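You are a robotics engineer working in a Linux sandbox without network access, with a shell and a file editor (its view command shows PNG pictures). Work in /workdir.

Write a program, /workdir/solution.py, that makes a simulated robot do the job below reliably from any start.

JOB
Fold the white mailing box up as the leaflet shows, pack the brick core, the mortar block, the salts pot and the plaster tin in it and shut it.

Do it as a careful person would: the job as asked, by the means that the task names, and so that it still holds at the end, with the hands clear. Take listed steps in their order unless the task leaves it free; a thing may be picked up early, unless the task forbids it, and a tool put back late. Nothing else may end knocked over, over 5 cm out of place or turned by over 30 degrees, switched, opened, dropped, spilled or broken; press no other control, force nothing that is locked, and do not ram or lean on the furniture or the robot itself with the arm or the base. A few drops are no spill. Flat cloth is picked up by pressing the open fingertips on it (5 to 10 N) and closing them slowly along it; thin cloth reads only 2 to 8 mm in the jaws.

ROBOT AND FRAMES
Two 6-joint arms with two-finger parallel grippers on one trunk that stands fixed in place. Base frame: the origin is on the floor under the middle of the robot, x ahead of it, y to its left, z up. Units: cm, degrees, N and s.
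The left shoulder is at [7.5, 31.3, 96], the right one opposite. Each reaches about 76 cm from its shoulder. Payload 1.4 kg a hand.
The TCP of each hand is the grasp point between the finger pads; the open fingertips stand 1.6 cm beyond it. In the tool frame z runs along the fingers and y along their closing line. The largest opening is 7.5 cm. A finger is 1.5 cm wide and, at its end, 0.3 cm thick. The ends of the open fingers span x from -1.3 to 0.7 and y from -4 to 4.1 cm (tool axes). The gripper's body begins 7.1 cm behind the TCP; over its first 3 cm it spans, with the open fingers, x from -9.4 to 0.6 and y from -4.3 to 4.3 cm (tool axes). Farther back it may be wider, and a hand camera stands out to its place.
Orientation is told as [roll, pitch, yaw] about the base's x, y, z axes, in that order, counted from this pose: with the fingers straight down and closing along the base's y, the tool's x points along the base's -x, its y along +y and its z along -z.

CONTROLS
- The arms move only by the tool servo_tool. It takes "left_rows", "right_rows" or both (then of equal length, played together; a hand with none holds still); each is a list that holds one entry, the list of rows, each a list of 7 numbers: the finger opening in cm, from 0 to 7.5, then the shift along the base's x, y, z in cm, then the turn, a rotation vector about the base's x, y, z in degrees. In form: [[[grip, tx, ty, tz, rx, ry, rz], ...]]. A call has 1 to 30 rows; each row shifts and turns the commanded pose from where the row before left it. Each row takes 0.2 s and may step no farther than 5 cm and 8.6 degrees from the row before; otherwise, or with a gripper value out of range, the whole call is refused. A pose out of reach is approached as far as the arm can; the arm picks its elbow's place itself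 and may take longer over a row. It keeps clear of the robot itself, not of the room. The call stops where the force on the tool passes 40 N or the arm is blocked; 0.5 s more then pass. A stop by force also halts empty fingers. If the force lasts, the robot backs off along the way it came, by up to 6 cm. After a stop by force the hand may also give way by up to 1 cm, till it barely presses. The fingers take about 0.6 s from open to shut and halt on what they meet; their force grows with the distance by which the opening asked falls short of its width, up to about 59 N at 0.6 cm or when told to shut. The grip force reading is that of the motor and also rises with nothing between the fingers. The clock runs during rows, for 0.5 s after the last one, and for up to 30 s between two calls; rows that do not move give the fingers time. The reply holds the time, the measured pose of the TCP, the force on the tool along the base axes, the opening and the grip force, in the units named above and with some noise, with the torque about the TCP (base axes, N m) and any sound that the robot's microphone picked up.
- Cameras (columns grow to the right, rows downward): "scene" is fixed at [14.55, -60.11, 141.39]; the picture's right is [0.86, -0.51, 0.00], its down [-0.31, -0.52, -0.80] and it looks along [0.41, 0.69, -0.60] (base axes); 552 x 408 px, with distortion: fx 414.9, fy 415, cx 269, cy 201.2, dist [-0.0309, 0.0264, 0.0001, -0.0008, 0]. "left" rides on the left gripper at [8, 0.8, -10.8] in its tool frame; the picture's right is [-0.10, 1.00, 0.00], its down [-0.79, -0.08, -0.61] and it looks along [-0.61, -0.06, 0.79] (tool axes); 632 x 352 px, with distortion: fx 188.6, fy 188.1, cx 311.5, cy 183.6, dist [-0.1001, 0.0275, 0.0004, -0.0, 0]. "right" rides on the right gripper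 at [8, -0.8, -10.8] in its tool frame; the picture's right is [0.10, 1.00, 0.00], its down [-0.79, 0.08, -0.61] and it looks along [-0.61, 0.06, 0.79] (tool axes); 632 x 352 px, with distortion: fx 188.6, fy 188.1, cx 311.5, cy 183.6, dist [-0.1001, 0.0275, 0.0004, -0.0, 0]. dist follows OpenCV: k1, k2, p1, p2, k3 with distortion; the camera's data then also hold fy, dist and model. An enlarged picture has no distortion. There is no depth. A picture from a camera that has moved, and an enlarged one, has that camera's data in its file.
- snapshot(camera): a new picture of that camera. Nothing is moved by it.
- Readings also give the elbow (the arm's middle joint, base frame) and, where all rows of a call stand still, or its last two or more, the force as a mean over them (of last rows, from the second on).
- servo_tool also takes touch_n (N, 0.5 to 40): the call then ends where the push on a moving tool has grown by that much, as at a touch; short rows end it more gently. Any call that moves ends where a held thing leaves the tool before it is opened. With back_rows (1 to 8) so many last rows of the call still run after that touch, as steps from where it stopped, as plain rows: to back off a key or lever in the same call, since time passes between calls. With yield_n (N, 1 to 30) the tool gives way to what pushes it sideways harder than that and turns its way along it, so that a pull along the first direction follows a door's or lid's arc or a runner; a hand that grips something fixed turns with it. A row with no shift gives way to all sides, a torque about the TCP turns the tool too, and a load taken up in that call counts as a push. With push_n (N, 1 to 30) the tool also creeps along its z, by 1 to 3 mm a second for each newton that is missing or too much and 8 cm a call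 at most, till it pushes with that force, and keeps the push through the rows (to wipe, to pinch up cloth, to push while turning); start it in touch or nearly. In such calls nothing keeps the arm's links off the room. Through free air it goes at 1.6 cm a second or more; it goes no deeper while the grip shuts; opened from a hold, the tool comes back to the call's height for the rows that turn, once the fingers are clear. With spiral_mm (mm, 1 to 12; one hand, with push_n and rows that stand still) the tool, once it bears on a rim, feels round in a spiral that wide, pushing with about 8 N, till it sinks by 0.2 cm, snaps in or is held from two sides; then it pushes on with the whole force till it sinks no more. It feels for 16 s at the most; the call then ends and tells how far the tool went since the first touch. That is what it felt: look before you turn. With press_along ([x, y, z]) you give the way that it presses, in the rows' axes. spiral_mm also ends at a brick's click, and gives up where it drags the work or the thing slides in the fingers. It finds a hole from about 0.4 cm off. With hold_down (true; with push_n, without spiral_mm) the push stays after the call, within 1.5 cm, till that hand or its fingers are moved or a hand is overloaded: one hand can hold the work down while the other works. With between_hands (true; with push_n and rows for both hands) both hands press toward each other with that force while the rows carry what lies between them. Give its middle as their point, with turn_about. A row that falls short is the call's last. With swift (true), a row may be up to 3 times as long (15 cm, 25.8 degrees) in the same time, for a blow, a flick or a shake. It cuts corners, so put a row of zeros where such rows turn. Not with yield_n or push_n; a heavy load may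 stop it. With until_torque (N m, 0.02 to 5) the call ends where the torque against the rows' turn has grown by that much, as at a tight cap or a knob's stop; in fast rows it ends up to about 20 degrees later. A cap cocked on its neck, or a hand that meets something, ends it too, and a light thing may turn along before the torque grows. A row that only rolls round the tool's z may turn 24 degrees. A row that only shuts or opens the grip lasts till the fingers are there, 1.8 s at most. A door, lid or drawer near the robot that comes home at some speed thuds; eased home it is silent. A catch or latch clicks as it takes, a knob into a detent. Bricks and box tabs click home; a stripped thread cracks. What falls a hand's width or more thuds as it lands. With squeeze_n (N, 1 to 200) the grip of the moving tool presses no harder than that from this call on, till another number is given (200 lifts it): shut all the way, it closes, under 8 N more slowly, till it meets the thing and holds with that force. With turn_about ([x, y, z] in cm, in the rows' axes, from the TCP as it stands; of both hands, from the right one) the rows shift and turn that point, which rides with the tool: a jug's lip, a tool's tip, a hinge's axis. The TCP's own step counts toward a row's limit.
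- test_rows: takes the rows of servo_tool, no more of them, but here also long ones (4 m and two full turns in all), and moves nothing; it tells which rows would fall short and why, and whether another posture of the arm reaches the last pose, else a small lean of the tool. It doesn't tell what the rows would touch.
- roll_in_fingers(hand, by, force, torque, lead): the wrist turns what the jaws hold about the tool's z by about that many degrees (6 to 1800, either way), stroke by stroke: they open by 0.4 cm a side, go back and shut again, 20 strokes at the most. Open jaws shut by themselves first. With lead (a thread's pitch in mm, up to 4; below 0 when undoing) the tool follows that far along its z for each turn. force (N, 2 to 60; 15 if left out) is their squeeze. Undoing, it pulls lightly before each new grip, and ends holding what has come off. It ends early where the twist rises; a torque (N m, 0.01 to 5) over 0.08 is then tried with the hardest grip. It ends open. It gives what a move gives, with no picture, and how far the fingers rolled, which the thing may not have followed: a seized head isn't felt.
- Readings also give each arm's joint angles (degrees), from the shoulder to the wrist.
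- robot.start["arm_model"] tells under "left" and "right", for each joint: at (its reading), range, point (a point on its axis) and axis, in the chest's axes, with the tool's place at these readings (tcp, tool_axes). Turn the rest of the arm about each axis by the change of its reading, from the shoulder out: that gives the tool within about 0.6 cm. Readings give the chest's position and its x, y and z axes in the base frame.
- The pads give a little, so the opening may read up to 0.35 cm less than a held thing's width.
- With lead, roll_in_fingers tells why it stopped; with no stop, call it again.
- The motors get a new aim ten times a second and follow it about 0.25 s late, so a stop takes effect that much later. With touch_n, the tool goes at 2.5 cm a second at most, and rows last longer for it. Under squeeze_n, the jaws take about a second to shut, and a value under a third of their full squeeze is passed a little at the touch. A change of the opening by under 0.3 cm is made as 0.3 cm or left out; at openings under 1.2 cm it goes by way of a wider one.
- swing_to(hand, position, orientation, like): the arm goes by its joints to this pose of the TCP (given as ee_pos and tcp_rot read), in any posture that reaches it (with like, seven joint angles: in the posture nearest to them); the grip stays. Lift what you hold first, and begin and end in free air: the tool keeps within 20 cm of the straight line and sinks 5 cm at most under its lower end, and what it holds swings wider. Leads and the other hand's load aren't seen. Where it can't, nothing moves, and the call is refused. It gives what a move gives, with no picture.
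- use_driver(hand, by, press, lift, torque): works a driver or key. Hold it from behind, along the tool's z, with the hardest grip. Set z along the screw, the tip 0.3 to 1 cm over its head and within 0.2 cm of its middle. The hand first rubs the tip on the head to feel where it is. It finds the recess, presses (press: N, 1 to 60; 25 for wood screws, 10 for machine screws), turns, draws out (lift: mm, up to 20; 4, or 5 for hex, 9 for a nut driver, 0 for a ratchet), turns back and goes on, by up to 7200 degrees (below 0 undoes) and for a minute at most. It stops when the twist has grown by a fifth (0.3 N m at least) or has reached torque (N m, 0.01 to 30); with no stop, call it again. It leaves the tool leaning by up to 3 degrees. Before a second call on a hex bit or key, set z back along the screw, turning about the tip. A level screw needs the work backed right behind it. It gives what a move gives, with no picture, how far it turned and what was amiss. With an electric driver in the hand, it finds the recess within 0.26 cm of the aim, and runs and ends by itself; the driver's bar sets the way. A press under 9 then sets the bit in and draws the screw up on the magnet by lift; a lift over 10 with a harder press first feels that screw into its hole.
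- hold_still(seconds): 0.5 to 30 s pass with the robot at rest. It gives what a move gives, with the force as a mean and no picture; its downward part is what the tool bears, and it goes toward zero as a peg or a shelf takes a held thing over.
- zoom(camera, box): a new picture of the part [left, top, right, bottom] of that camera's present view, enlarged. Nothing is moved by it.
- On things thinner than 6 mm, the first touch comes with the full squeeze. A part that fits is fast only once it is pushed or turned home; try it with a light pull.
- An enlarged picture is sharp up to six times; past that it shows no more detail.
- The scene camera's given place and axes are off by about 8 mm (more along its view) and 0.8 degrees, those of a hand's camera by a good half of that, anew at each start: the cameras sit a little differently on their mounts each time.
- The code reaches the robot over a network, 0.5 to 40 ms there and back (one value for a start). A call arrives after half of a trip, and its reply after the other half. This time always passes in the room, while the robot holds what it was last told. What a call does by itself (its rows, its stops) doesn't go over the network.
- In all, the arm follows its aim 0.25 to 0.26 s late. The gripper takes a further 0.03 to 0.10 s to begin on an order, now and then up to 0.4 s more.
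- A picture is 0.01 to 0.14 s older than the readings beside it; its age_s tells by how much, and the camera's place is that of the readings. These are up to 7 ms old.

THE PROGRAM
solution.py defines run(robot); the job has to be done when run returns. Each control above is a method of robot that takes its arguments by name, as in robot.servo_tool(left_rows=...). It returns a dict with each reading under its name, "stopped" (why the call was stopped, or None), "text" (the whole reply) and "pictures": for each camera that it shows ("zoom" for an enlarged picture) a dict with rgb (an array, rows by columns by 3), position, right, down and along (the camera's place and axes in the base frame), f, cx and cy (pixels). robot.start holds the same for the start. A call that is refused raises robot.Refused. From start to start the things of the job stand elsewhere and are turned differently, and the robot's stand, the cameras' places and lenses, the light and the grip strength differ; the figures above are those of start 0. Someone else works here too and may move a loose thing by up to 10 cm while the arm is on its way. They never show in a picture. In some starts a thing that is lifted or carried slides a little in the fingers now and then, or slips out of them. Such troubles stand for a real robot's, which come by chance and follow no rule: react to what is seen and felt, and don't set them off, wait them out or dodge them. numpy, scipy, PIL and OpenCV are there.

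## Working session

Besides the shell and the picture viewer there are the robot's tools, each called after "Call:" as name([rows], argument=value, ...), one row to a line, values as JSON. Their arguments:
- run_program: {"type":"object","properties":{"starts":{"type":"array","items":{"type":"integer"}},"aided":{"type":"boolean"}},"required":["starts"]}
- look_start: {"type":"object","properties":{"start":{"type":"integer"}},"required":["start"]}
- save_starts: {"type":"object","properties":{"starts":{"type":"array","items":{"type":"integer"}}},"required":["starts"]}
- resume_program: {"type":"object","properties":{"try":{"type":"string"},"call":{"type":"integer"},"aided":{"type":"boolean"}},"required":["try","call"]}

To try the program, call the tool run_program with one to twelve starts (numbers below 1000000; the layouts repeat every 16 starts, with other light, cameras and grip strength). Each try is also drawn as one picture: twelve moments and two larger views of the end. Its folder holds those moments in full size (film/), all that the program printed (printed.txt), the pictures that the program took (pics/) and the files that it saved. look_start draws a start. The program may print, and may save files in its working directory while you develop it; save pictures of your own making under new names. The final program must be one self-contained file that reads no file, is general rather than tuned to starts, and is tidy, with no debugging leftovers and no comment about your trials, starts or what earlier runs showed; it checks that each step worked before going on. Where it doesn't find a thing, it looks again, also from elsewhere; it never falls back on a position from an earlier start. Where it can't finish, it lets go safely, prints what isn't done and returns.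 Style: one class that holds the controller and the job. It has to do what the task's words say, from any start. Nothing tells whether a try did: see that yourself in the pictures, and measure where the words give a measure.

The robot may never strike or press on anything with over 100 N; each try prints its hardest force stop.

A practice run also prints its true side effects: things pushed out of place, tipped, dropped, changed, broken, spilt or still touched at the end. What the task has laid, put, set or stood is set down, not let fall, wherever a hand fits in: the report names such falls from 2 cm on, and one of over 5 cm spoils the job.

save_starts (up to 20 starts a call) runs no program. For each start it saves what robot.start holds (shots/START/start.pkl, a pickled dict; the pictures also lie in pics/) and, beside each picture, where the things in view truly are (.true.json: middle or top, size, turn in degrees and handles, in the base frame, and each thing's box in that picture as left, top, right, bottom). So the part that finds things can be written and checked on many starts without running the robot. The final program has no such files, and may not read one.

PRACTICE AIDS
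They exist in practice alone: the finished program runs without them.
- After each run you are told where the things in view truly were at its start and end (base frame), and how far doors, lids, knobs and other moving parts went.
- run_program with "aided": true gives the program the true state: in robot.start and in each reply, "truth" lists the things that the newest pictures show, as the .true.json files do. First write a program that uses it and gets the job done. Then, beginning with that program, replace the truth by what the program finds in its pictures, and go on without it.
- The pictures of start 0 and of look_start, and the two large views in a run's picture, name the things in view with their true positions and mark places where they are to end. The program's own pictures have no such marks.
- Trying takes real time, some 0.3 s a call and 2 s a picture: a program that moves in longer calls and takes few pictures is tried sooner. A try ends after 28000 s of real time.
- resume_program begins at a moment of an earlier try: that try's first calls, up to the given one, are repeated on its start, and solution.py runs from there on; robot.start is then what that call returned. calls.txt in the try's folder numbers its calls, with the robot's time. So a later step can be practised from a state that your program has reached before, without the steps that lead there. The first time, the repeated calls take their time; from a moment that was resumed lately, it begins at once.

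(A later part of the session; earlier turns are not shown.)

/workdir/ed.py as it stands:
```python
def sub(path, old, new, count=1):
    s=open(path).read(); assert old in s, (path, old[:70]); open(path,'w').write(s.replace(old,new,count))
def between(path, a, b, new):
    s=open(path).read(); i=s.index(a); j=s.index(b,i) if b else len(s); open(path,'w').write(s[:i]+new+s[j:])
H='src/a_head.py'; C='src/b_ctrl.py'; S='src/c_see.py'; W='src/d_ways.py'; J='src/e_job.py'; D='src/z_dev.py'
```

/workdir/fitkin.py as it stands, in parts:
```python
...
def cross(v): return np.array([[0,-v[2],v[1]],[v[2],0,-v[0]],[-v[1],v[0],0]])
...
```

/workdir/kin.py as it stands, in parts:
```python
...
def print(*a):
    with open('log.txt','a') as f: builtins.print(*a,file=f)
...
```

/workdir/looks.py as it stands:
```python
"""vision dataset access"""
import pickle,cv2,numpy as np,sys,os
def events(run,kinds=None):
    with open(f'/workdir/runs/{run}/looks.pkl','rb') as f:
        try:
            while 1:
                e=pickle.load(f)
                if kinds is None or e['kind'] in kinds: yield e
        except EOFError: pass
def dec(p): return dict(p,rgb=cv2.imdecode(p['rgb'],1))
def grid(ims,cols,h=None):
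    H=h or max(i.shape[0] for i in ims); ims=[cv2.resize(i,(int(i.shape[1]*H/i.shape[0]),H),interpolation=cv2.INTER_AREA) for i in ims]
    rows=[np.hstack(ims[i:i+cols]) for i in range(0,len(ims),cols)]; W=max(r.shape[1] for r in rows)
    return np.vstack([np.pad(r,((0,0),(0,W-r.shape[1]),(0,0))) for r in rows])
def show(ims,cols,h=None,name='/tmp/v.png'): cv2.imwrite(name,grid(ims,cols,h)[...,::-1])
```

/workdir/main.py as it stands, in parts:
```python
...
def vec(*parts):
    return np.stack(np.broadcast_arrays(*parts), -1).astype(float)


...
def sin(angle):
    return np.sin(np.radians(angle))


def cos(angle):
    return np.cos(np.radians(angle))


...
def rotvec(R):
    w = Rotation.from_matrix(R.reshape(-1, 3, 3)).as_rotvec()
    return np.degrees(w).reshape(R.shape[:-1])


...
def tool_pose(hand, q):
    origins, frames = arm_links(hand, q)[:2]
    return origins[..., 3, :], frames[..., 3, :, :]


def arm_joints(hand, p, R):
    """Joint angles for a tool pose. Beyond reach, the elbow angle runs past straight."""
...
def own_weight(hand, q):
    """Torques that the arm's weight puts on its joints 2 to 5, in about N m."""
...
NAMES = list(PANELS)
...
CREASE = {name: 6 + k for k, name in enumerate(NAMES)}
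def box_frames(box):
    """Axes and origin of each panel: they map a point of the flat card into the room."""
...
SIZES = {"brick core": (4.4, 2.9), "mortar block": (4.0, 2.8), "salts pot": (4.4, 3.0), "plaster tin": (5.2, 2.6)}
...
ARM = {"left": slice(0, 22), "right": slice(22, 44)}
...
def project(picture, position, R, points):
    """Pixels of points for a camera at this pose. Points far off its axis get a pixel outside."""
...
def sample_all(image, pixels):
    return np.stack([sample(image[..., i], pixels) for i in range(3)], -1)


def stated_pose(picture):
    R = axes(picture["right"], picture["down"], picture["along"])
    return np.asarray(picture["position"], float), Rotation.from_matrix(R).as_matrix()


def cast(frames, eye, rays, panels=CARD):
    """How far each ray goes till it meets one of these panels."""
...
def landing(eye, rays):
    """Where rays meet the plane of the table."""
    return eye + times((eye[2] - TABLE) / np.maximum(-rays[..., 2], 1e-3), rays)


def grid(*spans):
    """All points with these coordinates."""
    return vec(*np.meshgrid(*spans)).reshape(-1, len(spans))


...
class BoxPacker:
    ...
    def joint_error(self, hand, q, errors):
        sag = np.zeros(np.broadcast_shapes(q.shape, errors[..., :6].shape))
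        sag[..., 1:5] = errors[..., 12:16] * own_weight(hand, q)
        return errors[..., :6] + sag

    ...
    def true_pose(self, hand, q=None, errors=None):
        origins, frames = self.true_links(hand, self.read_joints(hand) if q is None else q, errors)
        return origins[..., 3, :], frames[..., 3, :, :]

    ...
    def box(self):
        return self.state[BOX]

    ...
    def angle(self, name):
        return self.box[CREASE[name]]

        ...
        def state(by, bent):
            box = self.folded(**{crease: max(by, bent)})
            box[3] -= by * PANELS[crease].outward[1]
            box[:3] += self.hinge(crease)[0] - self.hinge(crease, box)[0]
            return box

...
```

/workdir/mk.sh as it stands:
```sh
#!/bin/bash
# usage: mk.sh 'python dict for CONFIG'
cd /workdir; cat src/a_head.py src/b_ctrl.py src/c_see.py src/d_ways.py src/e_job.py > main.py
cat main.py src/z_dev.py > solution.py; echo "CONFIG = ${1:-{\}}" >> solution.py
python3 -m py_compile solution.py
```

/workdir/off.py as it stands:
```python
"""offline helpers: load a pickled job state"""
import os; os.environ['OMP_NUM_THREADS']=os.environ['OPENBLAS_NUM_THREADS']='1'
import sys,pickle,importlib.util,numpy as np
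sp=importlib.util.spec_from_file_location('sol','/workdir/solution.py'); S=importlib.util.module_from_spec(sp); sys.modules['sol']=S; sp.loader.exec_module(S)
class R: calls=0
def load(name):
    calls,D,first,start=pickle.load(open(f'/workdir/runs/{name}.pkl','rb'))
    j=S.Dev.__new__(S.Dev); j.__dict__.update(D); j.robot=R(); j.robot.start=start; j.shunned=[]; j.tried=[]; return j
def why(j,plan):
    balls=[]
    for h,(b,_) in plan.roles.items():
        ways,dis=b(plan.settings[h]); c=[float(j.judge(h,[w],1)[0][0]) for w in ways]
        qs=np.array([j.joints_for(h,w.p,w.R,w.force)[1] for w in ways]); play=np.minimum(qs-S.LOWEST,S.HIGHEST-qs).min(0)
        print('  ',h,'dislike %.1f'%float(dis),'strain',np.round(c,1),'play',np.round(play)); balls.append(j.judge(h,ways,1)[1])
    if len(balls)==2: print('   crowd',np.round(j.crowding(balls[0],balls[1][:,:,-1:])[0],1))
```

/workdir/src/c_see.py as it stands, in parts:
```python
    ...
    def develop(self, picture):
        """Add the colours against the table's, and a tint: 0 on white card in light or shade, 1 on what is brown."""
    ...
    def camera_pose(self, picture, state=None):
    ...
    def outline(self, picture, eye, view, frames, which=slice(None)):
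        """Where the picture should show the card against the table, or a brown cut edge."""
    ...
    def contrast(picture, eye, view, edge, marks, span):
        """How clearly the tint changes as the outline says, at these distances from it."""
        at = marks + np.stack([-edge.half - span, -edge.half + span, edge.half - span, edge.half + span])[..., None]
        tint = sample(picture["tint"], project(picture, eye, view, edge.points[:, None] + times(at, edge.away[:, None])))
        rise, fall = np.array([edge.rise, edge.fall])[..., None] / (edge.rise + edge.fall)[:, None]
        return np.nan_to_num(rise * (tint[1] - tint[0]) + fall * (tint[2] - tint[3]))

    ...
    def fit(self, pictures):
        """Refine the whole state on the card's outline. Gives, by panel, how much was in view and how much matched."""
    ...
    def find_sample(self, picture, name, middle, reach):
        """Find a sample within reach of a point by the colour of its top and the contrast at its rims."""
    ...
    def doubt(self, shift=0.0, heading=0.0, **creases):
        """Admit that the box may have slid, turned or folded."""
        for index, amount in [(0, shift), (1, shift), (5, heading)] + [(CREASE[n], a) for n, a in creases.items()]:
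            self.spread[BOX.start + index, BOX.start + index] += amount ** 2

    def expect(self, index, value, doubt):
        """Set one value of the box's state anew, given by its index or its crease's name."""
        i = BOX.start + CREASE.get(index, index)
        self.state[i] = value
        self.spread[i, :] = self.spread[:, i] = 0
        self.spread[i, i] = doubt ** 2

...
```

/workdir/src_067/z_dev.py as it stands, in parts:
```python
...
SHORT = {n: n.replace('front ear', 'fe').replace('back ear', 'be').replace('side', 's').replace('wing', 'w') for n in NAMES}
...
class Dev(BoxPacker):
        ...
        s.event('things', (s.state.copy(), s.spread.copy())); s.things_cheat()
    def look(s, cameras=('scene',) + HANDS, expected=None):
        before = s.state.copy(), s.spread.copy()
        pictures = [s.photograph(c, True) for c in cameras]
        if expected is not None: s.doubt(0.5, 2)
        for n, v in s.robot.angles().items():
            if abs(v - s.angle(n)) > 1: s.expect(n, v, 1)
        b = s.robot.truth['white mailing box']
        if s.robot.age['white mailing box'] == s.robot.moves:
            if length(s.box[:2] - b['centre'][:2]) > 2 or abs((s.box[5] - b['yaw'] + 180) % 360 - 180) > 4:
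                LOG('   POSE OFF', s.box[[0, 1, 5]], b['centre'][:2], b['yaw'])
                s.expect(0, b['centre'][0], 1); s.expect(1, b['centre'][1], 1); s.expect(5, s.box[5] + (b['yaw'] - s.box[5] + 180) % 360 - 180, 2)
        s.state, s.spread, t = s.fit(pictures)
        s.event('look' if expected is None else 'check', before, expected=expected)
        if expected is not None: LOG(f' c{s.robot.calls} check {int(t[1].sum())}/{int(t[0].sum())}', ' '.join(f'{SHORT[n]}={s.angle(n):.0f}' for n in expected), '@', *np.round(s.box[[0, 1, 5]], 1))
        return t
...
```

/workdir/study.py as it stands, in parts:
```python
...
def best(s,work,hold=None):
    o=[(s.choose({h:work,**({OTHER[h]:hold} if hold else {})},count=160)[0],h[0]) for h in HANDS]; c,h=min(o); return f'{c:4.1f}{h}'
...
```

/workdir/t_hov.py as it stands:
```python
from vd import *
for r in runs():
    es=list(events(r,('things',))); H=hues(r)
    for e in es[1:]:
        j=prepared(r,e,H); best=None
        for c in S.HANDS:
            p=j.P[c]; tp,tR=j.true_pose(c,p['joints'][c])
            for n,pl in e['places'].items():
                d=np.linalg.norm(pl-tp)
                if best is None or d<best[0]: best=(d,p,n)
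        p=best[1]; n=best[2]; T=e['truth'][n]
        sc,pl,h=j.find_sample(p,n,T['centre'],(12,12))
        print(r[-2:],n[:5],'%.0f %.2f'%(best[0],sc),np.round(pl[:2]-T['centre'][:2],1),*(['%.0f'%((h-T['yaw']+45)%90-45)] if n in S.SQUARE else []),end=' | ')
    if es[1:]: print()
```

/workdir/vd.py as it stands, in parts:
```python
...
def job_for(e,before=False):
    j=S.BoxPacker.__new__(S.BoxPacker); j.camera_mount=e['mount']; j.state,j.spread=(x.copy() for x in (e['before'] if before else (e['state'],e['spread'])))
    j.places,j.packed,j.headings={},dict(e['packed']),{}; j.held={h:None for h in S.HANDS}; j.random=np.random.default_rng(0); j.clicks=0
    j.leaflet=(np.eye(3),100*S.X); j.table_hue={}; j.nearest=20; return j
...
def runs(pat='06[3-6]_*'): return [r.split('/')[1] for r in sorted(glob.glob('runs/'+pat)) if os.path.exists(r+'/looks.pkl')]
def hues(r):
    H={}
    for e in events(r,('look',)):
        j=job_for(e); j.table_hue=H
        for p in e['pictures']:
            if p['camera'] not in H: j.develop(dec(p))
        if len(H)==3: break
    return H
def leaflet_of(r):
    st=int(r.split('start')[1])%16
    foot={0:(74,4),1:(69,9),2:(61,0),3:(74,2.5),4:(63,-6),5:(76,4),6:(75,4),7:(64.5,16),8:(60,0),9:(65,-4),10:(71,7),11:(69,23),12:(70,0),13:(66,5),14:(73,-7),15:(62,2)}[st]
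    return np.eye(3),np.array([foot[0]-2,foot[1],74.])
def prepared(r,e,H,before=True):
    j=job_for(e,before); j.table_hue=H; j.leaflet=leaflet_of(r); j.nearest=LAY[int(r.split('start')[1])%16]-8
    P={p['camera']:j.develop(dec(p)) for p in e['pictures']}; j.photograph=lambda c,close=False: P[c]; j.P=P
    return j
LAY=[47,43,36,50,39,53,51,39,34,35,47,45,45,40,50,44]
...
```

```bash
cd /workdir && cat > t_hov2.py <<'E'
from vd import *
for r in runs('066*'):
    es=list(events(r,('things',))); H=hues(r); print(r,{k:np.round(v,2).tolist() for k,v in H.items()})
    for e in es[1:]:
        j=prepared(r,e,H); best=None
        for c in S.HANDS:
            p=j.P[c]; tp,tR=j.true_pose(c,p['joints'][c])
            for n,pl in e['places'].items():
                d=np.linalg.norm(pl-tp)
                if best is None or d<best[0]: best=(d,p,n)
        p=best[1]; n=best[2]; T=e['truth'][n]
        sc,pl,h=j.find_sample(p,n,T['centre'],(2,2))
        eye,view=j.camera_pose(p); w,hh=S.SIZES[n]; a=np.arange(0,360,15)
        c=S.sample_all(p['colour'],S.project(p,eye,view,S.vec(pl[0]+.72*w/2*S.cos(a),pl[1]+.72*w/2*S.sin(a),74+hh)))
        t=S.sample_all(p['colour'],S.project(p,eye,view,S.vec(pl[0]+7*S.cos(a),pl[1]+7*S.sin(a),74)))
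        print('   ',n[:5],'%.2f'%sc,np.round(np.nanmedian(c,0),2),np.round(np.nanmedian(t,0),2))
E
python3 t_hov2.py
```

```text
066_start49 {'scene': [0.3700000047683716, 0.0], 'left': [0.3499999940395355, -0.009999999776482582], 'right': [0.41999998688697815, -0.0]}
    brick 0.86 [-0.08  0.69  0.19] [0.   0.03 0.01]
    morta 0.84 [ 0.51 -0.12 -0.09] [-0.01  0.02  0.  ]
    salts 0.82 [ 0.01 -0.98  0.06] [-0.04 -0.01 -0.01]
    plast 0.83 [ 0.73 -0.32 -0.02] [-0.06 -0.   -0.01]
066_start51 {'scene': [0.1599999964237213, 0.0], 'left': [0.1899999976158142, -0.009999999776482582], 'right': [0.25, -0.009999999776482582]}
066_start52 {'scene': [0.3499999940395355, 0.07000000029802322], 'left': [0.28999999165534973, 0.03999999910593033], 'right': [0.3400000035762787, 0.07000000029802322]}
    brick 0.83 [-0.13  0.66  0.18] [-0.03  0.02  0.  ]
    morta 0.83 [ 0.39 -0.13 -0.09] [-0.07 -0.    0.  ]
    plast 0.67 [ 0.59 -0.29 -0.02] [ 0.01  0.   -0.01]
    morta 0.79 [ 0.43 -0.14 -0.09] [-0.07  0.    0.  ]
    salts 0.77 [ 0.13 -0.93  0.02] [-0.05  0.01  0.  ]
    plast 0.86 [ 0.63 -0.29 -0.02] [-0.01  0.   -0.  ]
066_start54 {'scene': [0.4099999964237213, 0.009999999776482582], 'left': [0.36000001430511475, -0.019999999552965164], 'right': [0.38999998569488525, -0.0]}
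066_start55 {'scene': [0.33000001311302185, 0.09000000357627869], 'left': [0.3700000047683716, 0.0], 'right': [0.11999999731779099, -0.019999999552965164]}
    brick 0.85 [-0.11  0.65  0.18] [-0.08  0.02  0.  ]
    morta 0.89 [ 0.52 -0.13 -0.09] [0.01 0.02 0.  ]
    salts 0.39 [-0.16 -0.65  0.09] [-0.31  0.28  0.03]
    plast 0.13 [ 0.27 -0.04  0.02] [-0.43  0.29  0.04]
066_start56 {'scene': [0.2199999988079071, 0.019999999552965164], 'left': [0.27000001072883606, 0.03999999910593033], 'right': [0.2800000011920929, 0.029999999329447746]}
    brick 0.84 [-0.1   0.68  0.2 ] [-0.09  0.03 -0.  ]
    morta 0.75 [ 0.54 -0.12 -0.09] [-0.04  0.01 -0.  ]
    salts 0.88 [ 0.3  -0.81  0.08] [-0.1  -0.01 -0.01]
    plast 0.78 [ 0.4  -0.3  -0.02] [-0.05 -0.   -0.  ]
066_start57 {'scene': [0.30000001192092896, 0.03999999910593033], 'left': [0.28999999165534973, 0.029999999329447746], 'right': [0.25, 0.03999999910593033]}
    brick 0.81 [-0.14  0.65  0.21] [-0.1  -0.    0.01]
    morta 0.89 [ 0.56 -0.13 -0.1 ] [-0.03  0.01 -0.  ]
    salts 0.86 [ 0.16 -0.89  0.05] [-0.07  0.01 -0.01]
    plast 0.80 [ 0.7  -0.34 -0.02] [ 0.01 -0.   -0.  ]
    salts 0.74 [-0.02 -1.    0.04] [-0.08  0.   -0.01]
    plast 0.83 [ 0.69 -0.31 -0.02] [-0.08 -0.   -0.01]
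066_start58 {'scene': [0.25, 0.009999999776482582], 'left': [0.20999999344348907, 0.009999999776482582], 'right': [0.23999999463558197, 0.009999999776482582]}
    brick 0.81 [-0.16  0.67  0.21] [-0.07  0.02  0.01]
    morta 0.82 [ 0.59 -0.12 -0.09] [0.   0.02 0.01]
    morta 0.77 [ 0.45 -0.11 -0.09] [-0.06  0.02  0.01]
    salts 0.34 [-1.21 -0.35  0.01] [ 0.05 -0.23 -0.04]
    plast 0.90 [ 0.65 -0.33 -0.02] [-0.15  0.    0.  ]
066_start62 {'scene': [0.27000001072883606, 0.019999999552965164], 'left': [0.23999999463558197, 0.009999999776482582], 'right': [0.25999999046325684, 0.019999999552965164]}
066_start63 {'scene': [0.4300000071525574, -0.0], 'left': [0.3799999952316284, 0.009999999776482582], 'right': [0.3700000047683716, -0.009999999776482582]}
    brick 0.80 [-0.17  0.68  0.19] [-0.08  0.    0.01]
    morta 0.85 [ 0.53 -0.13 -0.1 ] [0. 0. 0.]
    salts 0.80 [ 0.01 -0.89  0.06] [-0.06  0.   -0.  ]
    plast 0.80 [ 0.59 -0.28 -0.02] [-0.06  0.01 -0.  ]
```

```bash
cd /workdir && sed -n 20,52p src/c_see.py && cat > /tmp/a.py <<'E'
from vd import *
ims=[]
for e in events('066_start55',('look',)):
    ps=[p for p in e['pictures'] if p['camera']=='right']
    if ps: ims.append(dec(ps[0])['rgb']); break
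es=list(events('066_start58',('things',)))
e=es[4]; print(e['places'], e['truth']['salts pot']['centre'])
ims+=[dec(p)['rgb'] for p in e['pictures']]
show(ims,2,330)
E
cp /tmp/a.py _a.py && python3 _a.py; rm _a.py
```

```text
            picture["joints"][camera] = q - LINK_GIVE * joint_load(camera, q, self.now[camera].force)
            picture["shake"] = 1 + length(self.now[camera].force) / 5
        return self.develop(picture)

    def develop(self, picture):
        """Add the colours against the table's, and a tint: 0 on white card in light or shade, 1 on what is brown."""
        height, width = picture["rgb"].shape[:2]
        lens = np.array([[picture["f"], 0, picture["cx"]], [0, picture.get("fy", picture["f"]), picture["cy"]], [0, 0, 1]])
        pixels = vec(*np.meshgrid(np.arange(0, width, COARSE), np.arange(0, height, COARSE))) + (COARSE - 1) / 2
        rays = cv2.undistortPoints(pixels.reshape(-1, 1, 2), lens, np.array(picture.get("dist", np.zeros(5)), float))
        rays = unit(vec(*rays[:, 0].T, 1))
        eye, view = self.camera_pose(picture)
        hidden = self.behind_arms(picture, eye, rays @ view.T).reshape(pixels.shape[:2])
        rgb = cv2.GaussianBlur(picture["rgb"].astype(np.float32), (0, 0), 0.8)
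        rgb[hidden.repeat(COARSE, 0).repeat(COARSE, 1)[:height, :width]] = np.nan
        colour = np.log(rgb + 3) @ np.array([[1 / 3, 1, 1], [1 / 3, 0, -2], [1 / 3, -1, 1]], np.float32)
        spots = landing(eye, rays @ view.T)
        table = sample_all(colour, pixels.reshape(-1, 2)[(np.abs(spots[:, :2] - (52, 0)) < (24, 52)).all(1)])
        table = table[np.isfinite(table[:, 0])]
        if picture["camera"] not in self.table_hue and len(table) > 500:
            warm = table[:, 1] > np.percentile(table[:, 1], 85) - 0.1
            self.table_hue[picture["camera"]] = np.median(table[warm, 1:], 0)
        hue = self.table_hue.get(picture["camera"], np.array([np.nan] * 2))
        colour -= (np.median(np.append(table[length(table[:, 1:] - hue) < 0.06, 0], 4.5)), *hue)
        colour[rgb[..., 2] > 245, 1:] = -0.29, -0.02  # what is overexposed counts as white
        tint = np.clip((colour[..., 1] + 0.24) / 0.14, 0, 1)
        return dict(picture, colour=colour, tint=tint, rays=rays, ray_tint=sample(tint, pixels).ravel())

    def camera_pose(self, picture, state=None):
        state = self.state if state is None else state
        camera = picture["camera"]
        if camera == "scene":
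            eye, view = stated_pose(picture)
{'salts pot': array([ 47.5, -22.6,  75.5]), 'plaster tin': array([ 31.1, -33.2,  75.3])} [47.5, -22.6, 75.5]
```

View /tmp/v.png

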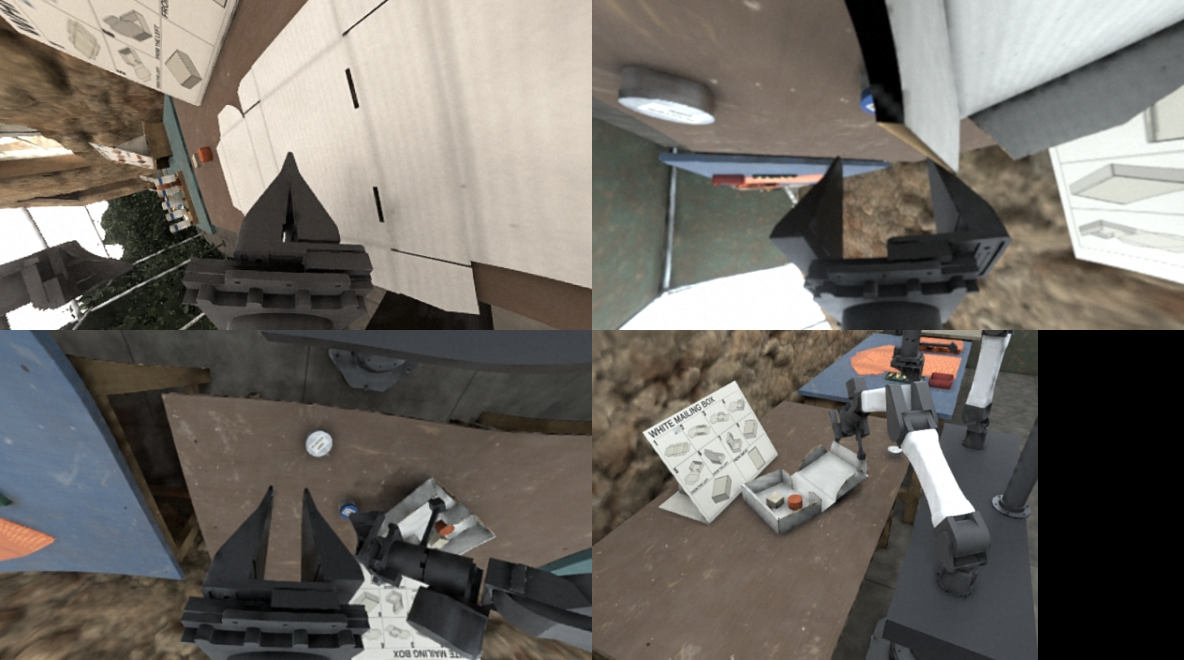

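```bash
cd /workdir && python3 - <<'E'
from ed import *
sub(S,'''        spots = landing(eye, rays @ view.T)
        table = sample_all(colour, pixels.reshape(-1, 2)[(np.abs(spots[:, :2] - (52, 0)) < (24, 52)).all(1)])
''','''        bare = (np.abs(landing(eye, rays @ view.T)[:, :2] - (52, 0)) < (24, 52)).all(1)
        table = sample_all(colour, pixels.reshape(-1, 2)[bare & np.isinf(cast(box_frames(self.box), eye, rays @ view.T))])
''')
sub(S,"np.percentile(table[:, 1], 85)","np.percentile(table[:, 1], 75)")
E
./mk.sh; cat > t_chk0.py <<'E'
from vd import *
import sys
from multiprocessing import Pool
def one(r):
    H=hues(r); out=[]
    for e in events(r,('check',)):
        j=prepared(r,e,H); t=time.time()
        for n,a in e['expected'].items(): j.expect(n,a,8)
        j.doubt(0.5,2,**{n:3 for n in S.NAMES[1:]})
        j.state,j.spread,tally=j.fit(list(j.P.values()))
        ref=e['state'][S.BOX]; T=e['angles']; sd=np.sqrt(np.diag(j.spread))[S.BOX]
        bad=[f"{S.SHORT[n]}:{j.angle(n):.0f}/{v:.0f}±{sd[S.CREASE[n]]:.0f}({tally[1][S.NAMES.index(n)]:.0f}/{tally[0][S.NAMES.index(n)]:.0f})" for n,v in T.items() if abs(j.angle(n)-v)>6]
        dp=j.box[[0,1,5]]-ref[[0,1,5]]
        out.append(f"{r[:3]}_{r[-2:]} c{e['call']} {','.join(S.SHORT[n] for n in e['expected'])[:14]:14} {tally[1].sum():.0f}/{tally[0].sum():.0f} {np.round(dp,1) if (np.abs(dp)>(.4,.4,1.5)).any() else ''} {' '.join(bad)}")
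    return out
with Pool(2) as p:
    for o in p.imap(one,runs(sys.argv[1])): print('\n'.join(o))
E
time python3 t_chk0.py '066_start5[125]'; python3 t_hov.py
```

```text
066_51 c57 s-             140/275  
066_51 c96 s-,fe-,be-     346/509  
066_51 c116                577/623  
066_51 c141 s+             294/306  
066_51 c179 s+,fe+,be+     518/542  
066_51 c209 fe+,s+         381/423  
066_51 c227                487/551  
066_51 c258 be+,s+         349/373  
066_51 c289 fe-,s-         360/459  
066_51 c320 be-,s-         480/556  
066_51 c337 s+             320/331  
066_51 c358 s-             497/534  
066_51 c381 front          518/628  
066_51 c409                345/381  
066_51 c448 front,top,inne 476/514  
066_51 c466                783/1020  
066_51 c500                263/349  fe-:100/90±3(2/16) top:2/54±3(0/1) inner:2/33±3(0/0)
066_51 c529                345/372  top:52/29±2(17/18) inner:33/55±2(18/19)
066_51 c547                814/1024  
066_51 c581                310/356  fe-:89/101±3(5/8) top:31/24±2(13/16) inner:57/65±2(17/26)
066_51 c628 front,top,inne 43/267 [ 0.1  1.2 -2.7] fe-:101/90±3(0/5) front:79/88±2(12/12) top:75/50±9(12/12)
066_51 c644 front,top,inne 489/751  front:80/43±1(49/87) top:90/25±9(20/32) inner:90/71±9(0/5)
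066_51 c684 front,top,inne 218/797  front:82/88±2(10/65) top:75/49±9(10/51)
066_51 c698                47/457 [-2.5  0.2  0.3] 
066_51 c715 front,top,inne 281/358  front:97/52±1(5/17) top:90/25±9(13/17) inner:90/72±9(0/0)
066_51 c733                571/775  
066_51 c781 front,top,inne 150/559  top:75/48±9(8/63)
066_51 c797 front,top,inne 19/921 [-4.8 -2.5 -0.9] front:79/88±4(4/145) top:90/47±8(8/155) inner:90/106±9(1/50)
066_51 c812                103/814 [-1.6 -2.6 -2.6] inner:98/106±3(3/25)
066_51 c823 front,top,inne 99/916 [ 8.7 -9.3  7.1] front:90/34±8(5/110) top:90/30±9(0/129) inner:90/75±9(1/50)
066_51 c842                90/779 [ 9.1 -2.1  0.1] front:45/32±2(15/75)
066_51 c850                31/358 [0.2 0.7 0.7] 
066_52 c60 s-             448/481  
066_52 c83 s-             437/476  
066_52 c119 s-,fe-,be-     599/666  
066_52 c143 s+             775/838  
066_52 c166 s+             592/619  
066_52 c209 s+,fe+,be+     674/715  
066_52 c237 fe+,s+         570/620  
066_52 c255                467/531  
066_52 c281 be+,s+         348/368  
066_52 c300                564/669  
066_52 c329 fe-,s-         531/599  
066_52 c349                703/866  
066_52 c376 be-,s-         603/716  
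066_52 c396 s+             709/836  
066_52 c410                821/922  
066_52 c428 s-             711/739  
066_52 c453 front          735/796  
066_52 c483 front,top,inne 819/893  
066_52 c514 front,top,inne 665/716  
066_52 c557 front,top,inne 996/1082  top:60/80±4(132/134)
066_52 c569 front,top,inne 988/1105  top:57/91±3(113/124)
066_52 c593 back,lid       912/1124  
066_52 c610                772/892  
066_52 c634 w+,back,lid,fl 782/934  
066_52 c653                559/963  
066_52 c680 w-,back,lid,fl 641/816  
066_52 c703 flap,back,lid  899/1042  
066_52 c722                830/982  
066_52 c734                525/683  
066_52 c760                845/955  
066_52 c780                596/719  
066_52 c798                598/755  
066_52 c850 lid,back,flap  325/822  back:99/54±1(36/155) lid:91/55±4(7/34) flap:87/19±2(35/35)
066_52 c872                490/701  
066_55 c58 s-             394/409  
066_55 c93 s-,fe-,be-     597/748  
066_55 c116                457/474  
066_55 c139 s+             465/495  
066_55 c159 s+             371/414  
066_55 c199 s+,fe+,be+     493/570  
066_55 c226 fe+,s+         511/555  
066_55 c242                629/673  
066_55 c268 be+,s+         400/423  
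066_55 c284                600/712  
066_55 c312 fe-,s-         504/533  
066_55 c328                666/696  
066_55 c358 be-,s-         582/691  
066_55 c375 s+             607/634  
066_55 c395 s-             586/604  
066_55 c419 front          784/902  
066_55 c453 front,top,inne 453/600  front:46/16±5(13/42)
066_55 c487 front,top,inne 522/562  
066_55 c529 front,top,inne 891/965  top:64/80±4(125/128) inner:90/99±8(47/47)
066_55 c554 back,lid       446/592  
066_55 c574                1086/1214  inner:105/99±2(91/102)
066_55 c598 w+,back,lid,fl 898/1108  
066_55 c617                1071/1238  
066_55 c644 w-,back,lid,fl 1019/1253  
066_55 c671 flap,back,lid  1064/1195  flap:75/66±1(62/78)
066_55 c690                511/600  
066_55 c712                592/689  
066_55 c734                964/1091  
066_55 c753                960/1090  
066_55 c802 lid,back,flap  754/845  
35 brick 7 0.88 [-0.7 -0.2] | 
48 brick 7 0.76 [-1.7  0.5] | 
49 brick 7 0.86 [-1.2  0.5] | 49 morta 7 0.84 [-1.3  0.5] 1 | 49 salts 7 0.82 [-0.2  0.3] | 49 plast 8 0.83 [-0.5  0.2] | 
52 brick 7 0.83 [-0.4  0.2] | 52 morta 8 0.83 [-0.4  0.2] 1 | 52 plast 29 0.67 [-0.1  0.6] | 52 morta 7 0.79 [-0.3  0.2] 0 | 52 salts 7 0.77 [0.1 0.7] | 52 plast 8 0.86 [0.1 0.3] | 
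55 brick 8 0.85 [-0.7  0.3] | 55 morta 8 0.89 [-0.9  0.3] -1 | 55 salts 7 0.84 [-0.2  0.4] | 55 plast 8 0.81 [-0.3  0.2] | 
56 brick 7 0.84 [-0.8  0.4] | 56 morta 7 0.75 [-0.8  0.1] 1 | 56 salts 7 0.88 [0.2 0.6] | 56 plast 8 0.78 [0.1 0.3] | 
57 brick 7 0.81 [ 0.2 -0.3] | 57 morta 7 0.89 [ 0.  -0.4] -3 | 57 salts 8 0.86 [-0.3 -0.3] | 57 plast 18 0.80 [-0.1 -0.6] | 57 salts 8 0.74 [-0.3 -0.2] | 57 plast 8 0.83 [-0.3 -0.2] | 
58 brick 8 0.81 [-0.1  0. ] | 58 morta 8 0.82 [-0.4  0.1] -1 | 58 morta 8 0.77 [-0.5  0.2] -0 | 58 salts 8 0.34 [-0.6  0.5] | 58 plast 7 0.90 [0.  0.3] | 
63 brick 7 0.80 [-0.1  0.4] | 63 morta 8 0.85 [0.  0.2] 3 | 63 salts 7 0.80 [0.6 0.5] | 63 plast 7 0.80 [0.5 0.3] | 
real	0m21.332s
user	0m32.154s
sys	0m1.119s
```

```bash
cd /workdir && cat >> vd.py <<'E'
def marked(j,p):
    """green matched, red unmatched"""
    eye,view=j.camera_pose(p); ed=j.outline(p,eye,view,S.box_frames(j.box))
    c=j.contrast(p,eye,view,ed,np.linspace(-1,1,9)*(1.5*ed.size+.15)[:,None],.8*ed.size).max(1)
    im=p['rgb'].copy(); im[np.isnan(p['tint'])]//=2
    for (x,y),ok in zip(S.project(p,eye,view,ed.points),c>.18): cv2.circle(im,(int(x*8),int(y*8)),12,(0,200,0) if ok else (255,0,0),-1,cv2.LINE_AA,3)
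    return im
def ev(r,call,kinds=('check','look')):
    for e in events(r,kinds):
        if e['call']==call: return e
E
cat > v1.py <<'E'
from vd import *
ims=[]
for a in sys.argv[1:]:
    r,c=a.split(':'); r=r.replace('_','_start'); e=ev(r,int(c)); j=prepared(r,e,hues(r),False)
    ims+=[marked(j,p) for p in j.P.values()]
show(ims,3,300)
E
python3 v1.py 066_51:57 066_52:653 066_52:734 066_51:96
```

```text
(no output)
```

View /tmp/v.png

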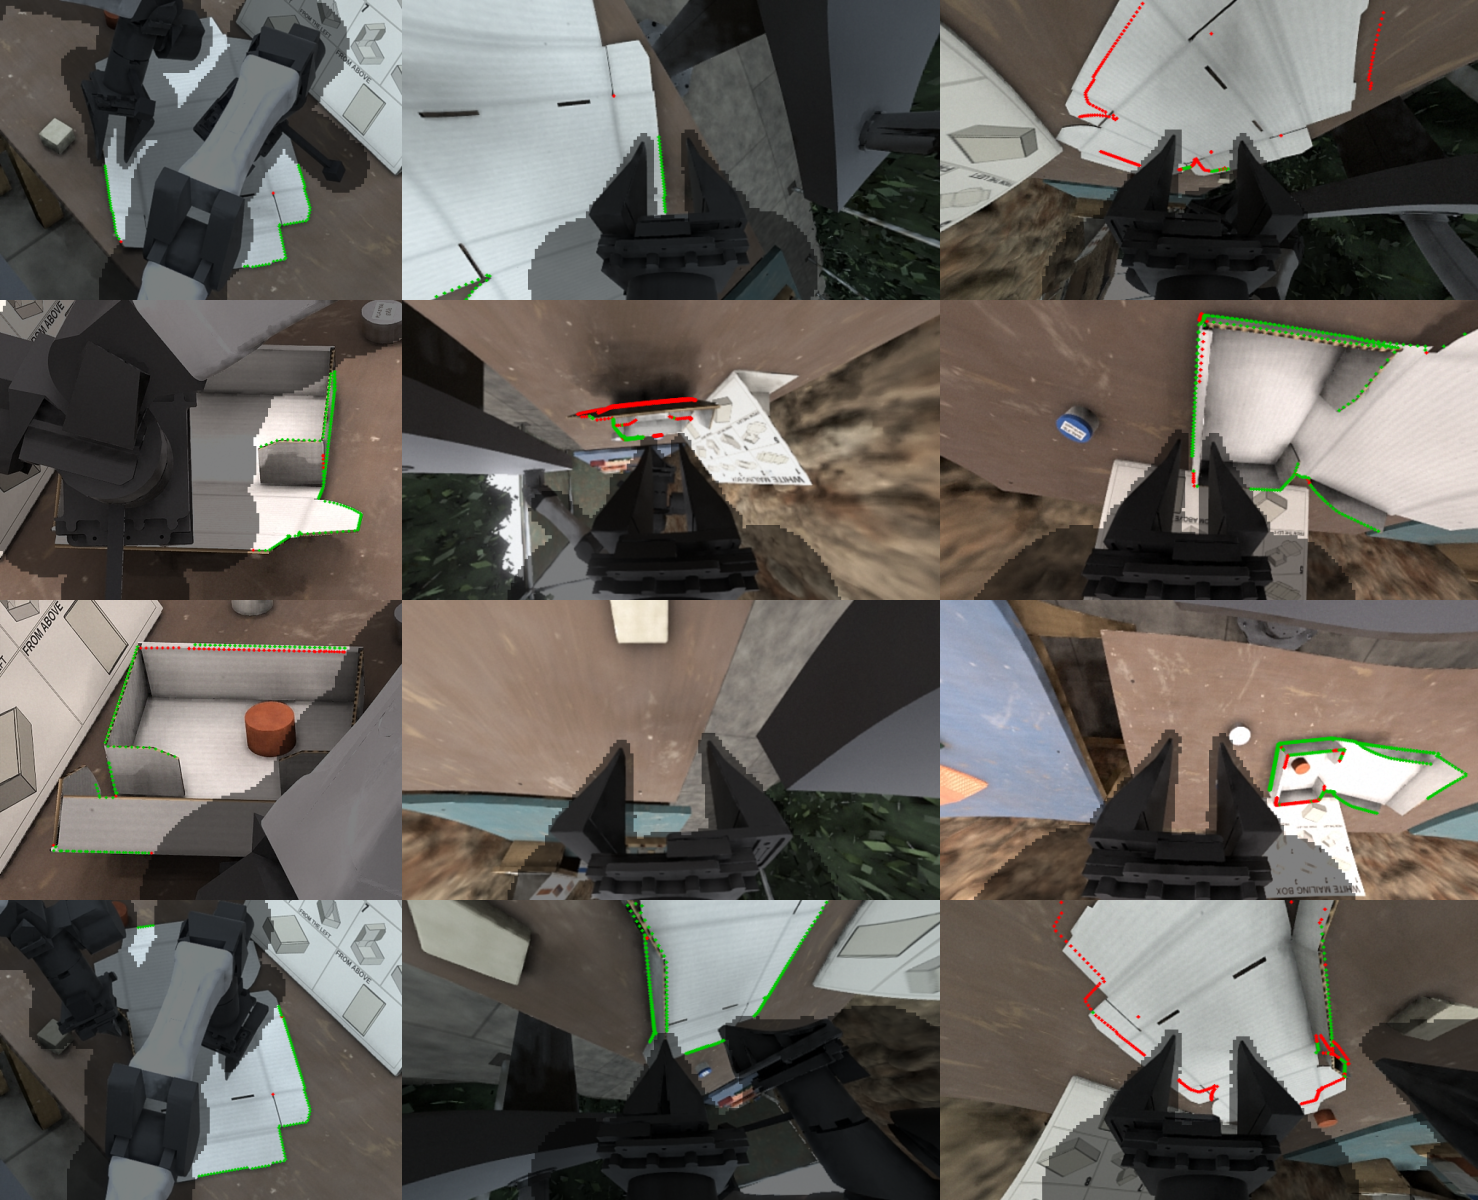

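```bash
cd /workdir && cat > t_cal.py <<'E'
from vd import *
def ratio(j,p):
    eye,view=j.camera_pose(p); ed=j.outline(p,eye,view,S.box_frames(j.box))
    c=j.contrast(p,eye,view,ed,np.linspace(-1,1,9)*(1.5*ed.size+.15)[:,None],.8*ed.size).max(1)
    return (c>.18).sum(),len(c)
for r in sys.argv[1:]:
    H=hues(r); out={'left':[],'right':[],'scene':[]}
    for e in events(r,('look','check')):
        if e['call']>420: break
        j=prepared(r,e,H,False)
        for c,p in j.P.items():
            m,n=ratio(j,p); out[c].append(f"{e['call']}:{100*m//max(n,1)}" if n>40 else '')
    for c in S.HANDS: print(r,c,' '.join(x for x in out[c] if x))
E
python3 t_cal.py 066_start51 066_start62
```

```text
066_start51 left 8:94 10:98 12:91 14:92 16:98 18:99 43:92 57:97 66:88 96:98 101:77 116:86 118:95 124:1 141:97 144:98 150:11 179:98 181:90 187:74 209:85 213:86 227:86 230:97 236:80 258:90 267:94 289:95 298:98 320:95 323:98 329:60 337:98 346:92 358:86 363:83 381:85 389:91 409:84 412:95 418:48
066_start51 right 21:96 23:98 25:94 27:97 29:93 31:96 37:1 43:68 57:10 60:77 66:71 96:22 101:87 116:97 124:93 141:94 150:91 179:97 187:92 209:95 213:97 227:97 236:96 258:96 261:96 267:74 289:97 292:87 298:58 320:92 329:95 337:94 340:93 346:45 358:98 363:85 381:81 383:92 389:45 409:96 418:95
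066_start62 left 8:97 10:92 12:90 14:98 16:96 18:89 37:97 43:90 55:98 64:97 86:97 98:97 101:97 107:63 137:90 142:91 155:94 163:77 176:90 185:100 215:92 219:81 232:91 241:95 266:97 271:80 285:82 294:94 314:93 319:83 334:79 336:98 342:26 365:98 368:72 374:26 396:74 405:95 415:98 418:89
066_start62 right 21:96 23:99 25:96 27:93 29:96 31:93 43:98 55:92 58:95 64:61 86:90 88:95 98:96 107:95 137:96 142:75 155:87 157:96 163:1 176:98 179:96 185:17 215:95 219:90 232:94 235:96 241:9 266:98 271:82 285:89 288:78 294:47 314:94 319:90 334:88 342:100 365:97 374:98 396:95 399:95 405:25 415:94
```

```bash
cd /workdir && cat > t_jolt.py <<'E'
from vd import *
from multiprocessing import Pool
def ratio(j,p,eye,view):
    ed=j.outline(p,eye,view,S.box_frames(j.box))
    c=j.contrast(p,eye,view,ed,np.linspace(-1,1,9)*(1.5*ed.size+.15)[:,None],.8*ed.size).max(1)
    return (c>.18).sum(),len(c)
def one(r):
    H=hues(r); out=[]
    for e in events(r,('look','check')):
        if e['call']>420: break
        j=prepared(r,e,H,False)
        for c,p in j.P.items():
            if c=='scene': continue
            eye,view=j.camera_pose(p); m,n=ratio(j,p,eye,view)
            if n<100 or m>.5*n: continue
            k=prepared(r,e,H,False); k.spread*=0; k.spread+=1e-8*np.eye(len(k.spread)); a=S.ARM[c].start
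            for i in (3,4,5): k.spread[a+i,a+i]=25
            for i in (0,1,2): k.spread[a+i,a+i]=.5
            st,_,t=k.fit([dict(p,shake=.5)])
            out.append(f"{r[-2:]} c{e['call']} {e['kind'][0]} {c[0]} age{p.get('age_s',0):.2f} sh{p['shake']:.1f} {m}/{n}->{t[1].sum():.0f}/{t[0].sum():.0f} dq{np.round(st[a:a+6]-k.state[a:a+6],1)} q{np.round(p['joints'][c])}")
    return out
with Pool(2) as p:
    for o in p.imap(one,['066_start51','066_start62','066_start55','066_start49']): print('\n'.join(o))
E
python3 t_jolt.py
```

```text
51 c37 l r age0.05 sh1.0 2/161->161/171 dq[ 0.3  1.7  1.2  3.  -0.7  0. ] q[ 24.  68.  32.  71.  31. -77.]
51 c57 c r age0.05 sh1.0 17/160->143/152 dq[ 0.5  0.7  0.6  2.  -0.3 -0.3] q[ 24.  66.  33.  72.  31. -77.]
51 c96 c r age0.05 sh1.0 49/216->208/231 dq[-0.2  0.7  0.7  1.8  0.4 -0.1] q[34. 68. 30. 69.  1. 16.]
51 c150 l l age0.04 sh5.6 18/158->149/155 dq[ 0.3  0.2  0.2  0.4  0.  -0. ] q[-33.  47.  90.  36.  -3.  18.]
51 c346 l r age0.02 sh3.9 50/109->100/111 dq[ 0.2 -0.3  0.1  1.  -0.7  0.3] q[37. 54. 74. 39. -5. 46.]
51 c389 l r age0.04 sh4.8 65/144->134/144 dq[-0.3 -0.1 -0.   1.3 -0.2 -0.3] q[ 28.  65.  54.  56.  32. -85.]
51 c418 l l age0.05 sh4.8 81/167->141/151 dq[ 0.4  0.2  0.2  0.6 -0.4  0.2] q[-27.  63.  58.  67. -26. 108.]
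62 c185 l r age0.11 sh5.7 32/186->161/183 dq[-0.5 -0.   0.7 -0.   0.  -0.4] q[27. 43. 96. 33. -1. 14.]
62 c241 l r age0.11 sh4.0 17/178->157/173 dq[-0.7  0.1  0.3  0.5  0.6 -0.5] q[ 45.  44.  94.  21.   9. -24.]
62 c294 l r age0.12 sh3.6 57/120->92/151 dq[-0.3 -0.1 -0.   1.8 -0.1 -1.9] q[ 30.  59.  65.  42.  12. -45.]
62 c342 l l age0.13 sh3.9 45/173->152/163 dq[-0.1  0.2  0.5 -0.3  0.5 -0.6] q[-38.  47.  88.  27.  -8.  25.]
55 c102 l l age0.02 sh5.6 59/145->129/145 dq[ 0.1 -0.2  0.8 -0.1  0.3  0.2] q[-27.  47.  93.  43. -14. -68.]
55 c124 l l age0.05 sh5.8 29/125->96/117 dq[-0.2 -0.1  0.3  0.3  0.3  0.1] q[-27.  40. 107.  33. -18. -81.]
49 c78 c l age0.05 sh1.0 9/155->127/148 dq[ 0.   1.5  1.   3.  -0.4 -0.9] q[-32.  68.  29.  72.  -1. -34.]
49 c366 l l age0.05 sh3.9 28/101->96/101 dq[ 0.6 -0.1  0.1  1.  -0.2  0.6] q[-45.  48.  85.  24. -12.  38.]
```

```bash
cd /workdir && sed -n 1,22p runs/066_start51/log.txt | cut -c1-220; cat > _a.py <<'E'
from vd import *
for r,cs,h in (('066_start51',(31,37,43,57,60,66,96),'right'),('066_start49',(55,78,81,87),'left')):
  for e in events(r,('look','check')):
    if e['call'] in cs:
        j=job_for(e)
        for p in e['pictures']:
            if p['camera']==h:
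                eye,view=S.stated_pose(p); at,axis=j.camera_mount[h]; R=view@axis.T; P=eye-R@at
                q=S.arm_joints(h,P,R); p2,R2=S.tool_pose(h,q)
                print(e['call'],np.round(P,1),np.round(q,1),np.round(p['joints'][h],1),np.round(p2-P,2),np.round(j.joint_error(h,q,j.state[S.ARM[h]]),2), np.round(S.own_weight(h,q),1))
E
python3 _a.py; rm _a.py
```

```text
== 0 call 0 t=0 cpu=0
== 1 call 35 t=52 cpu=4
 c35 try raise_side side-
 c35 plan 7.9 l{place:2 slant:-21 flip:0.45} r{u:5.3 v:-3.4 heading:107 lean:-29 effort:0.88}
   . c38 r z0.2 0.2 -0.2 0.3 F -1.3 1.6 -13.8 g 5.95 | at=50.2,3.4,-29/0
   . c39 r z-0.3 0.1 -0.1 0.3 F -2.0 1.8 -21.8 g 5.95 | 
 c39 holds 22 26
   . c47 l z0.3 0.0 0.4 0.0 F 0.6 -0.8 -4.6 g 3.98 | 
   . c48 l z0.4 -0.1 0.3 -0.0 F 6.2 -0.7 -4.6 g 4.01 | 
   . c49 l z0.5 -0.2 0.3 -0.1 F 10.0 -0.8 -2.7 g 4.05 | at=50.3,3.4,-29/0
   . c50 l z0.5 -0.2 0.4 -0.1 F 9.5 -0.3 -3.3 g 4.05 | 
   . c51 l z3.6 -0.0 0.4 0.1 F 7.0 -0.2 -2.3 g 4.05 | s-=51
   . c53 l | s-=27
   . c54 r z9.1 0.3 0.2 1.1 F -0.3 0.7 -2.4 g 5.95 | 
 c57 check 220/429 s-=27 @ 49.7 3.6 -29.3
 c57 plan 3.4 l{place:-1.4 slant:-21 spin:-5.6 lean:14 follow:-19} r{u:1.4 v:-3.5 heading:22 lean:-9 effort:0.9}
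   . c61 r z-0.1 -0.2 0.1 0.1 F 0.3 1.0 -12.4 g 5.95 | 
   . c62 r z-0.4 -0.2 0.4 0.2 F 0.5 2.0 -22.4 g 5.95 | 
 c62 holds 22 24
   . c70 l z0.4 -0.1 -0.0 -0.1 F -0.1 0.1 0.3 | 
   . c71 l z0.6 -0.2 -0.1 -0.1 F 3.3 0.2 2.7 | 
   . c72 l z2.0 0.3 -0.1 0.5 F 4.3 -0.2 -1.0 | s-=45
31 [39.4  5.8 89. ] [ 34.9  27.  108.8   6.3  22.1  81. ] [ 34.9  27.  108.8   6.3  22.1  81. ] [0. 0. 0.] [ 0.52  1.11  0.27  4.27 -2.03 -4.12] [ 8.9  5.1  0.8 -0.3]
37 [53.8 -3.5 83.5] [ 24.   68.3  32.1  70.8  30.7 -77.4] [ 24.   68.3  32.1  70.8  30.7 -77.4] [ 0.  0. -0.] [ 0.55  1.02  0.3   3.87 -1.97 -4.11] [13.1  5.2  0.2 -0.2]
43 [52.4 -2.8 75.7] [ 25.8  71.   44.1  57.7  28.8 -75.5] [ 25.8  70.1  43.2  57.4  29.2 -75.5] [ 0.  0. -0.] [ 0.56  1.11  0.19  3.85 -1.94 -4.08] [13.1  5.1  0.1 -0.1]
57 [53.6 -3.6 85.1] [ 23.9  66.1  32.9  71.6  30.9 -77.1] [ 23.9  66.1  32.9  71.6  30.9 -77.1] [ 0.  0. -0.] [ 0.58  1.09  0.24  3.89 -1.96 -4.06] [12.9  5.2  0.2 -0.2]
60 [48.9  0.8 83.9] [34.1 66.8 32.8 67.2  0.7 16.3] [34.1 66.8 32.8 67.2  0.7 16.3] [0. 0. 0.] [ 0.52  1.37 -0.18  4.4  -1.79 -4.19] [13.   5.2  0.2 -0. ]
66 [49.1  1.1 75.9] [34.1 73.3 38.2 56.5  1.1 16.5] [34.1 72.5 37.4 56.4  1.3 16.5] [ 0. -0. -0.] [ 0.52  1.42 -0.22  4.39 -1.79 -4.2 ] [13.2  5.1  0.1 -0.1]
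96 [49.3  0.8 84.3] [33.9 68.  29.6 68.7  0.7 16.4] [33.9 68.  29.6 68.7  0.7 16.4] [0. 0. 0.] [ 0.51  1.47 -0.3   4.51 -1.77 -4.18] [13.   5.2  0.2 -0. ]
78 [48.7 -0.4 84.2] [-32.3  68.4  29.3  72.1  -1.4 -34.3] [-32.3  68.4  29.3  72.1  -1.4 -34.3] [-0.  0.  0.] [ 1.18  0.99 -0.73  6.51 -1.13 -1.58] [13.   5.1  0.1  0.1]
```

```bash
cd /workdir && cat > t_jolt.py <<'E'
from vd import *
from multiprocessing import Pool
def one(r):
    H=hues(r); out=[]; cal=next(events(r,('things',)))['state']
    for e in events(r,('look','check')):
        if e['call']<36 or e['call']>500: continue
        for raw in e['pictures']:
            c=raw['camera']
            if c=='scene' or raw['shake']>1.01: continue
            q=raw['joints'][c]
            if q[2]>60 and np.random.rand()>.15: continue
            j=job_for(e); j.table_hue=H; j.leaflet=leaflet_of(r); j.nearest=LAY[int(r.split('start')[1])%16]-8
            p=j.develop(dec(raw)); a=S.ARM[c].start
            j.state[:50]=cal[:50]; j.spread=1e-8*np.eye(len(j.spread))
            for i in range(3): j.spread[a+16+i,a+16+i]=2; j.spread[a+19+i,a+19+i]=16
            e0,v0=j.camera_pose(p)
            st,_,t=j.fit([dict(p,shake=.1)])
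            if t[1].sum()<120 or t[1].sum()<.8*t[0].sum(): continue
            e1,v1=j.camera_pose(p,st); o=S.vec(S.cos(q[0]),S.sin(q[0]),0); B=np.array([o,np.cross(S.UP,o),S.UP])
            out.append((r,c,e['call'],q,B@(e1-e0),B@S.rotvec(v1@v0.T)))
    return out
with Pool(2) as p: A=sum(p.map(one,runs('06[56]*')),[])
pickle.dump(A,open('/tmp/jolt.pkl','wb'))
import matplotlib; matplotlib.use('Agg'); import matplotlib.pyplot as plt
f,ax=plt.subplots(2,3,figsize=(15,7))
q=np.array([a[3] for a in A]); D=np.array([np.r_[a[4],a[5]] for a in A])
for i in range(6): ax.flat[i].scatter(q[:,2],D[:,i],c=180-q[:,1:4].sum(1),s=12); ax.flat[i].set_title(['out','side','up','roll','pitch','yaw'][i]); ax.flat[i].grid()
plt.tight_layout(); plt.savefig('/tmp/v.png',dpi=80)
E
time python3 t_jolt.py
```

```text
Traceback (most recent call last):
  File "/workdir/t_jolt.py", line 24, in <module>
    import matplotlib; matplotlib.use('Agg'); import matplotlib.pyplot as plt
    ^^^^^^^^^^^^^^^^^
ModuleNotFoundError: No module named 'matplotlib'

real	0m23.710s
user	0m43.273s
sys	0m2.165s
```

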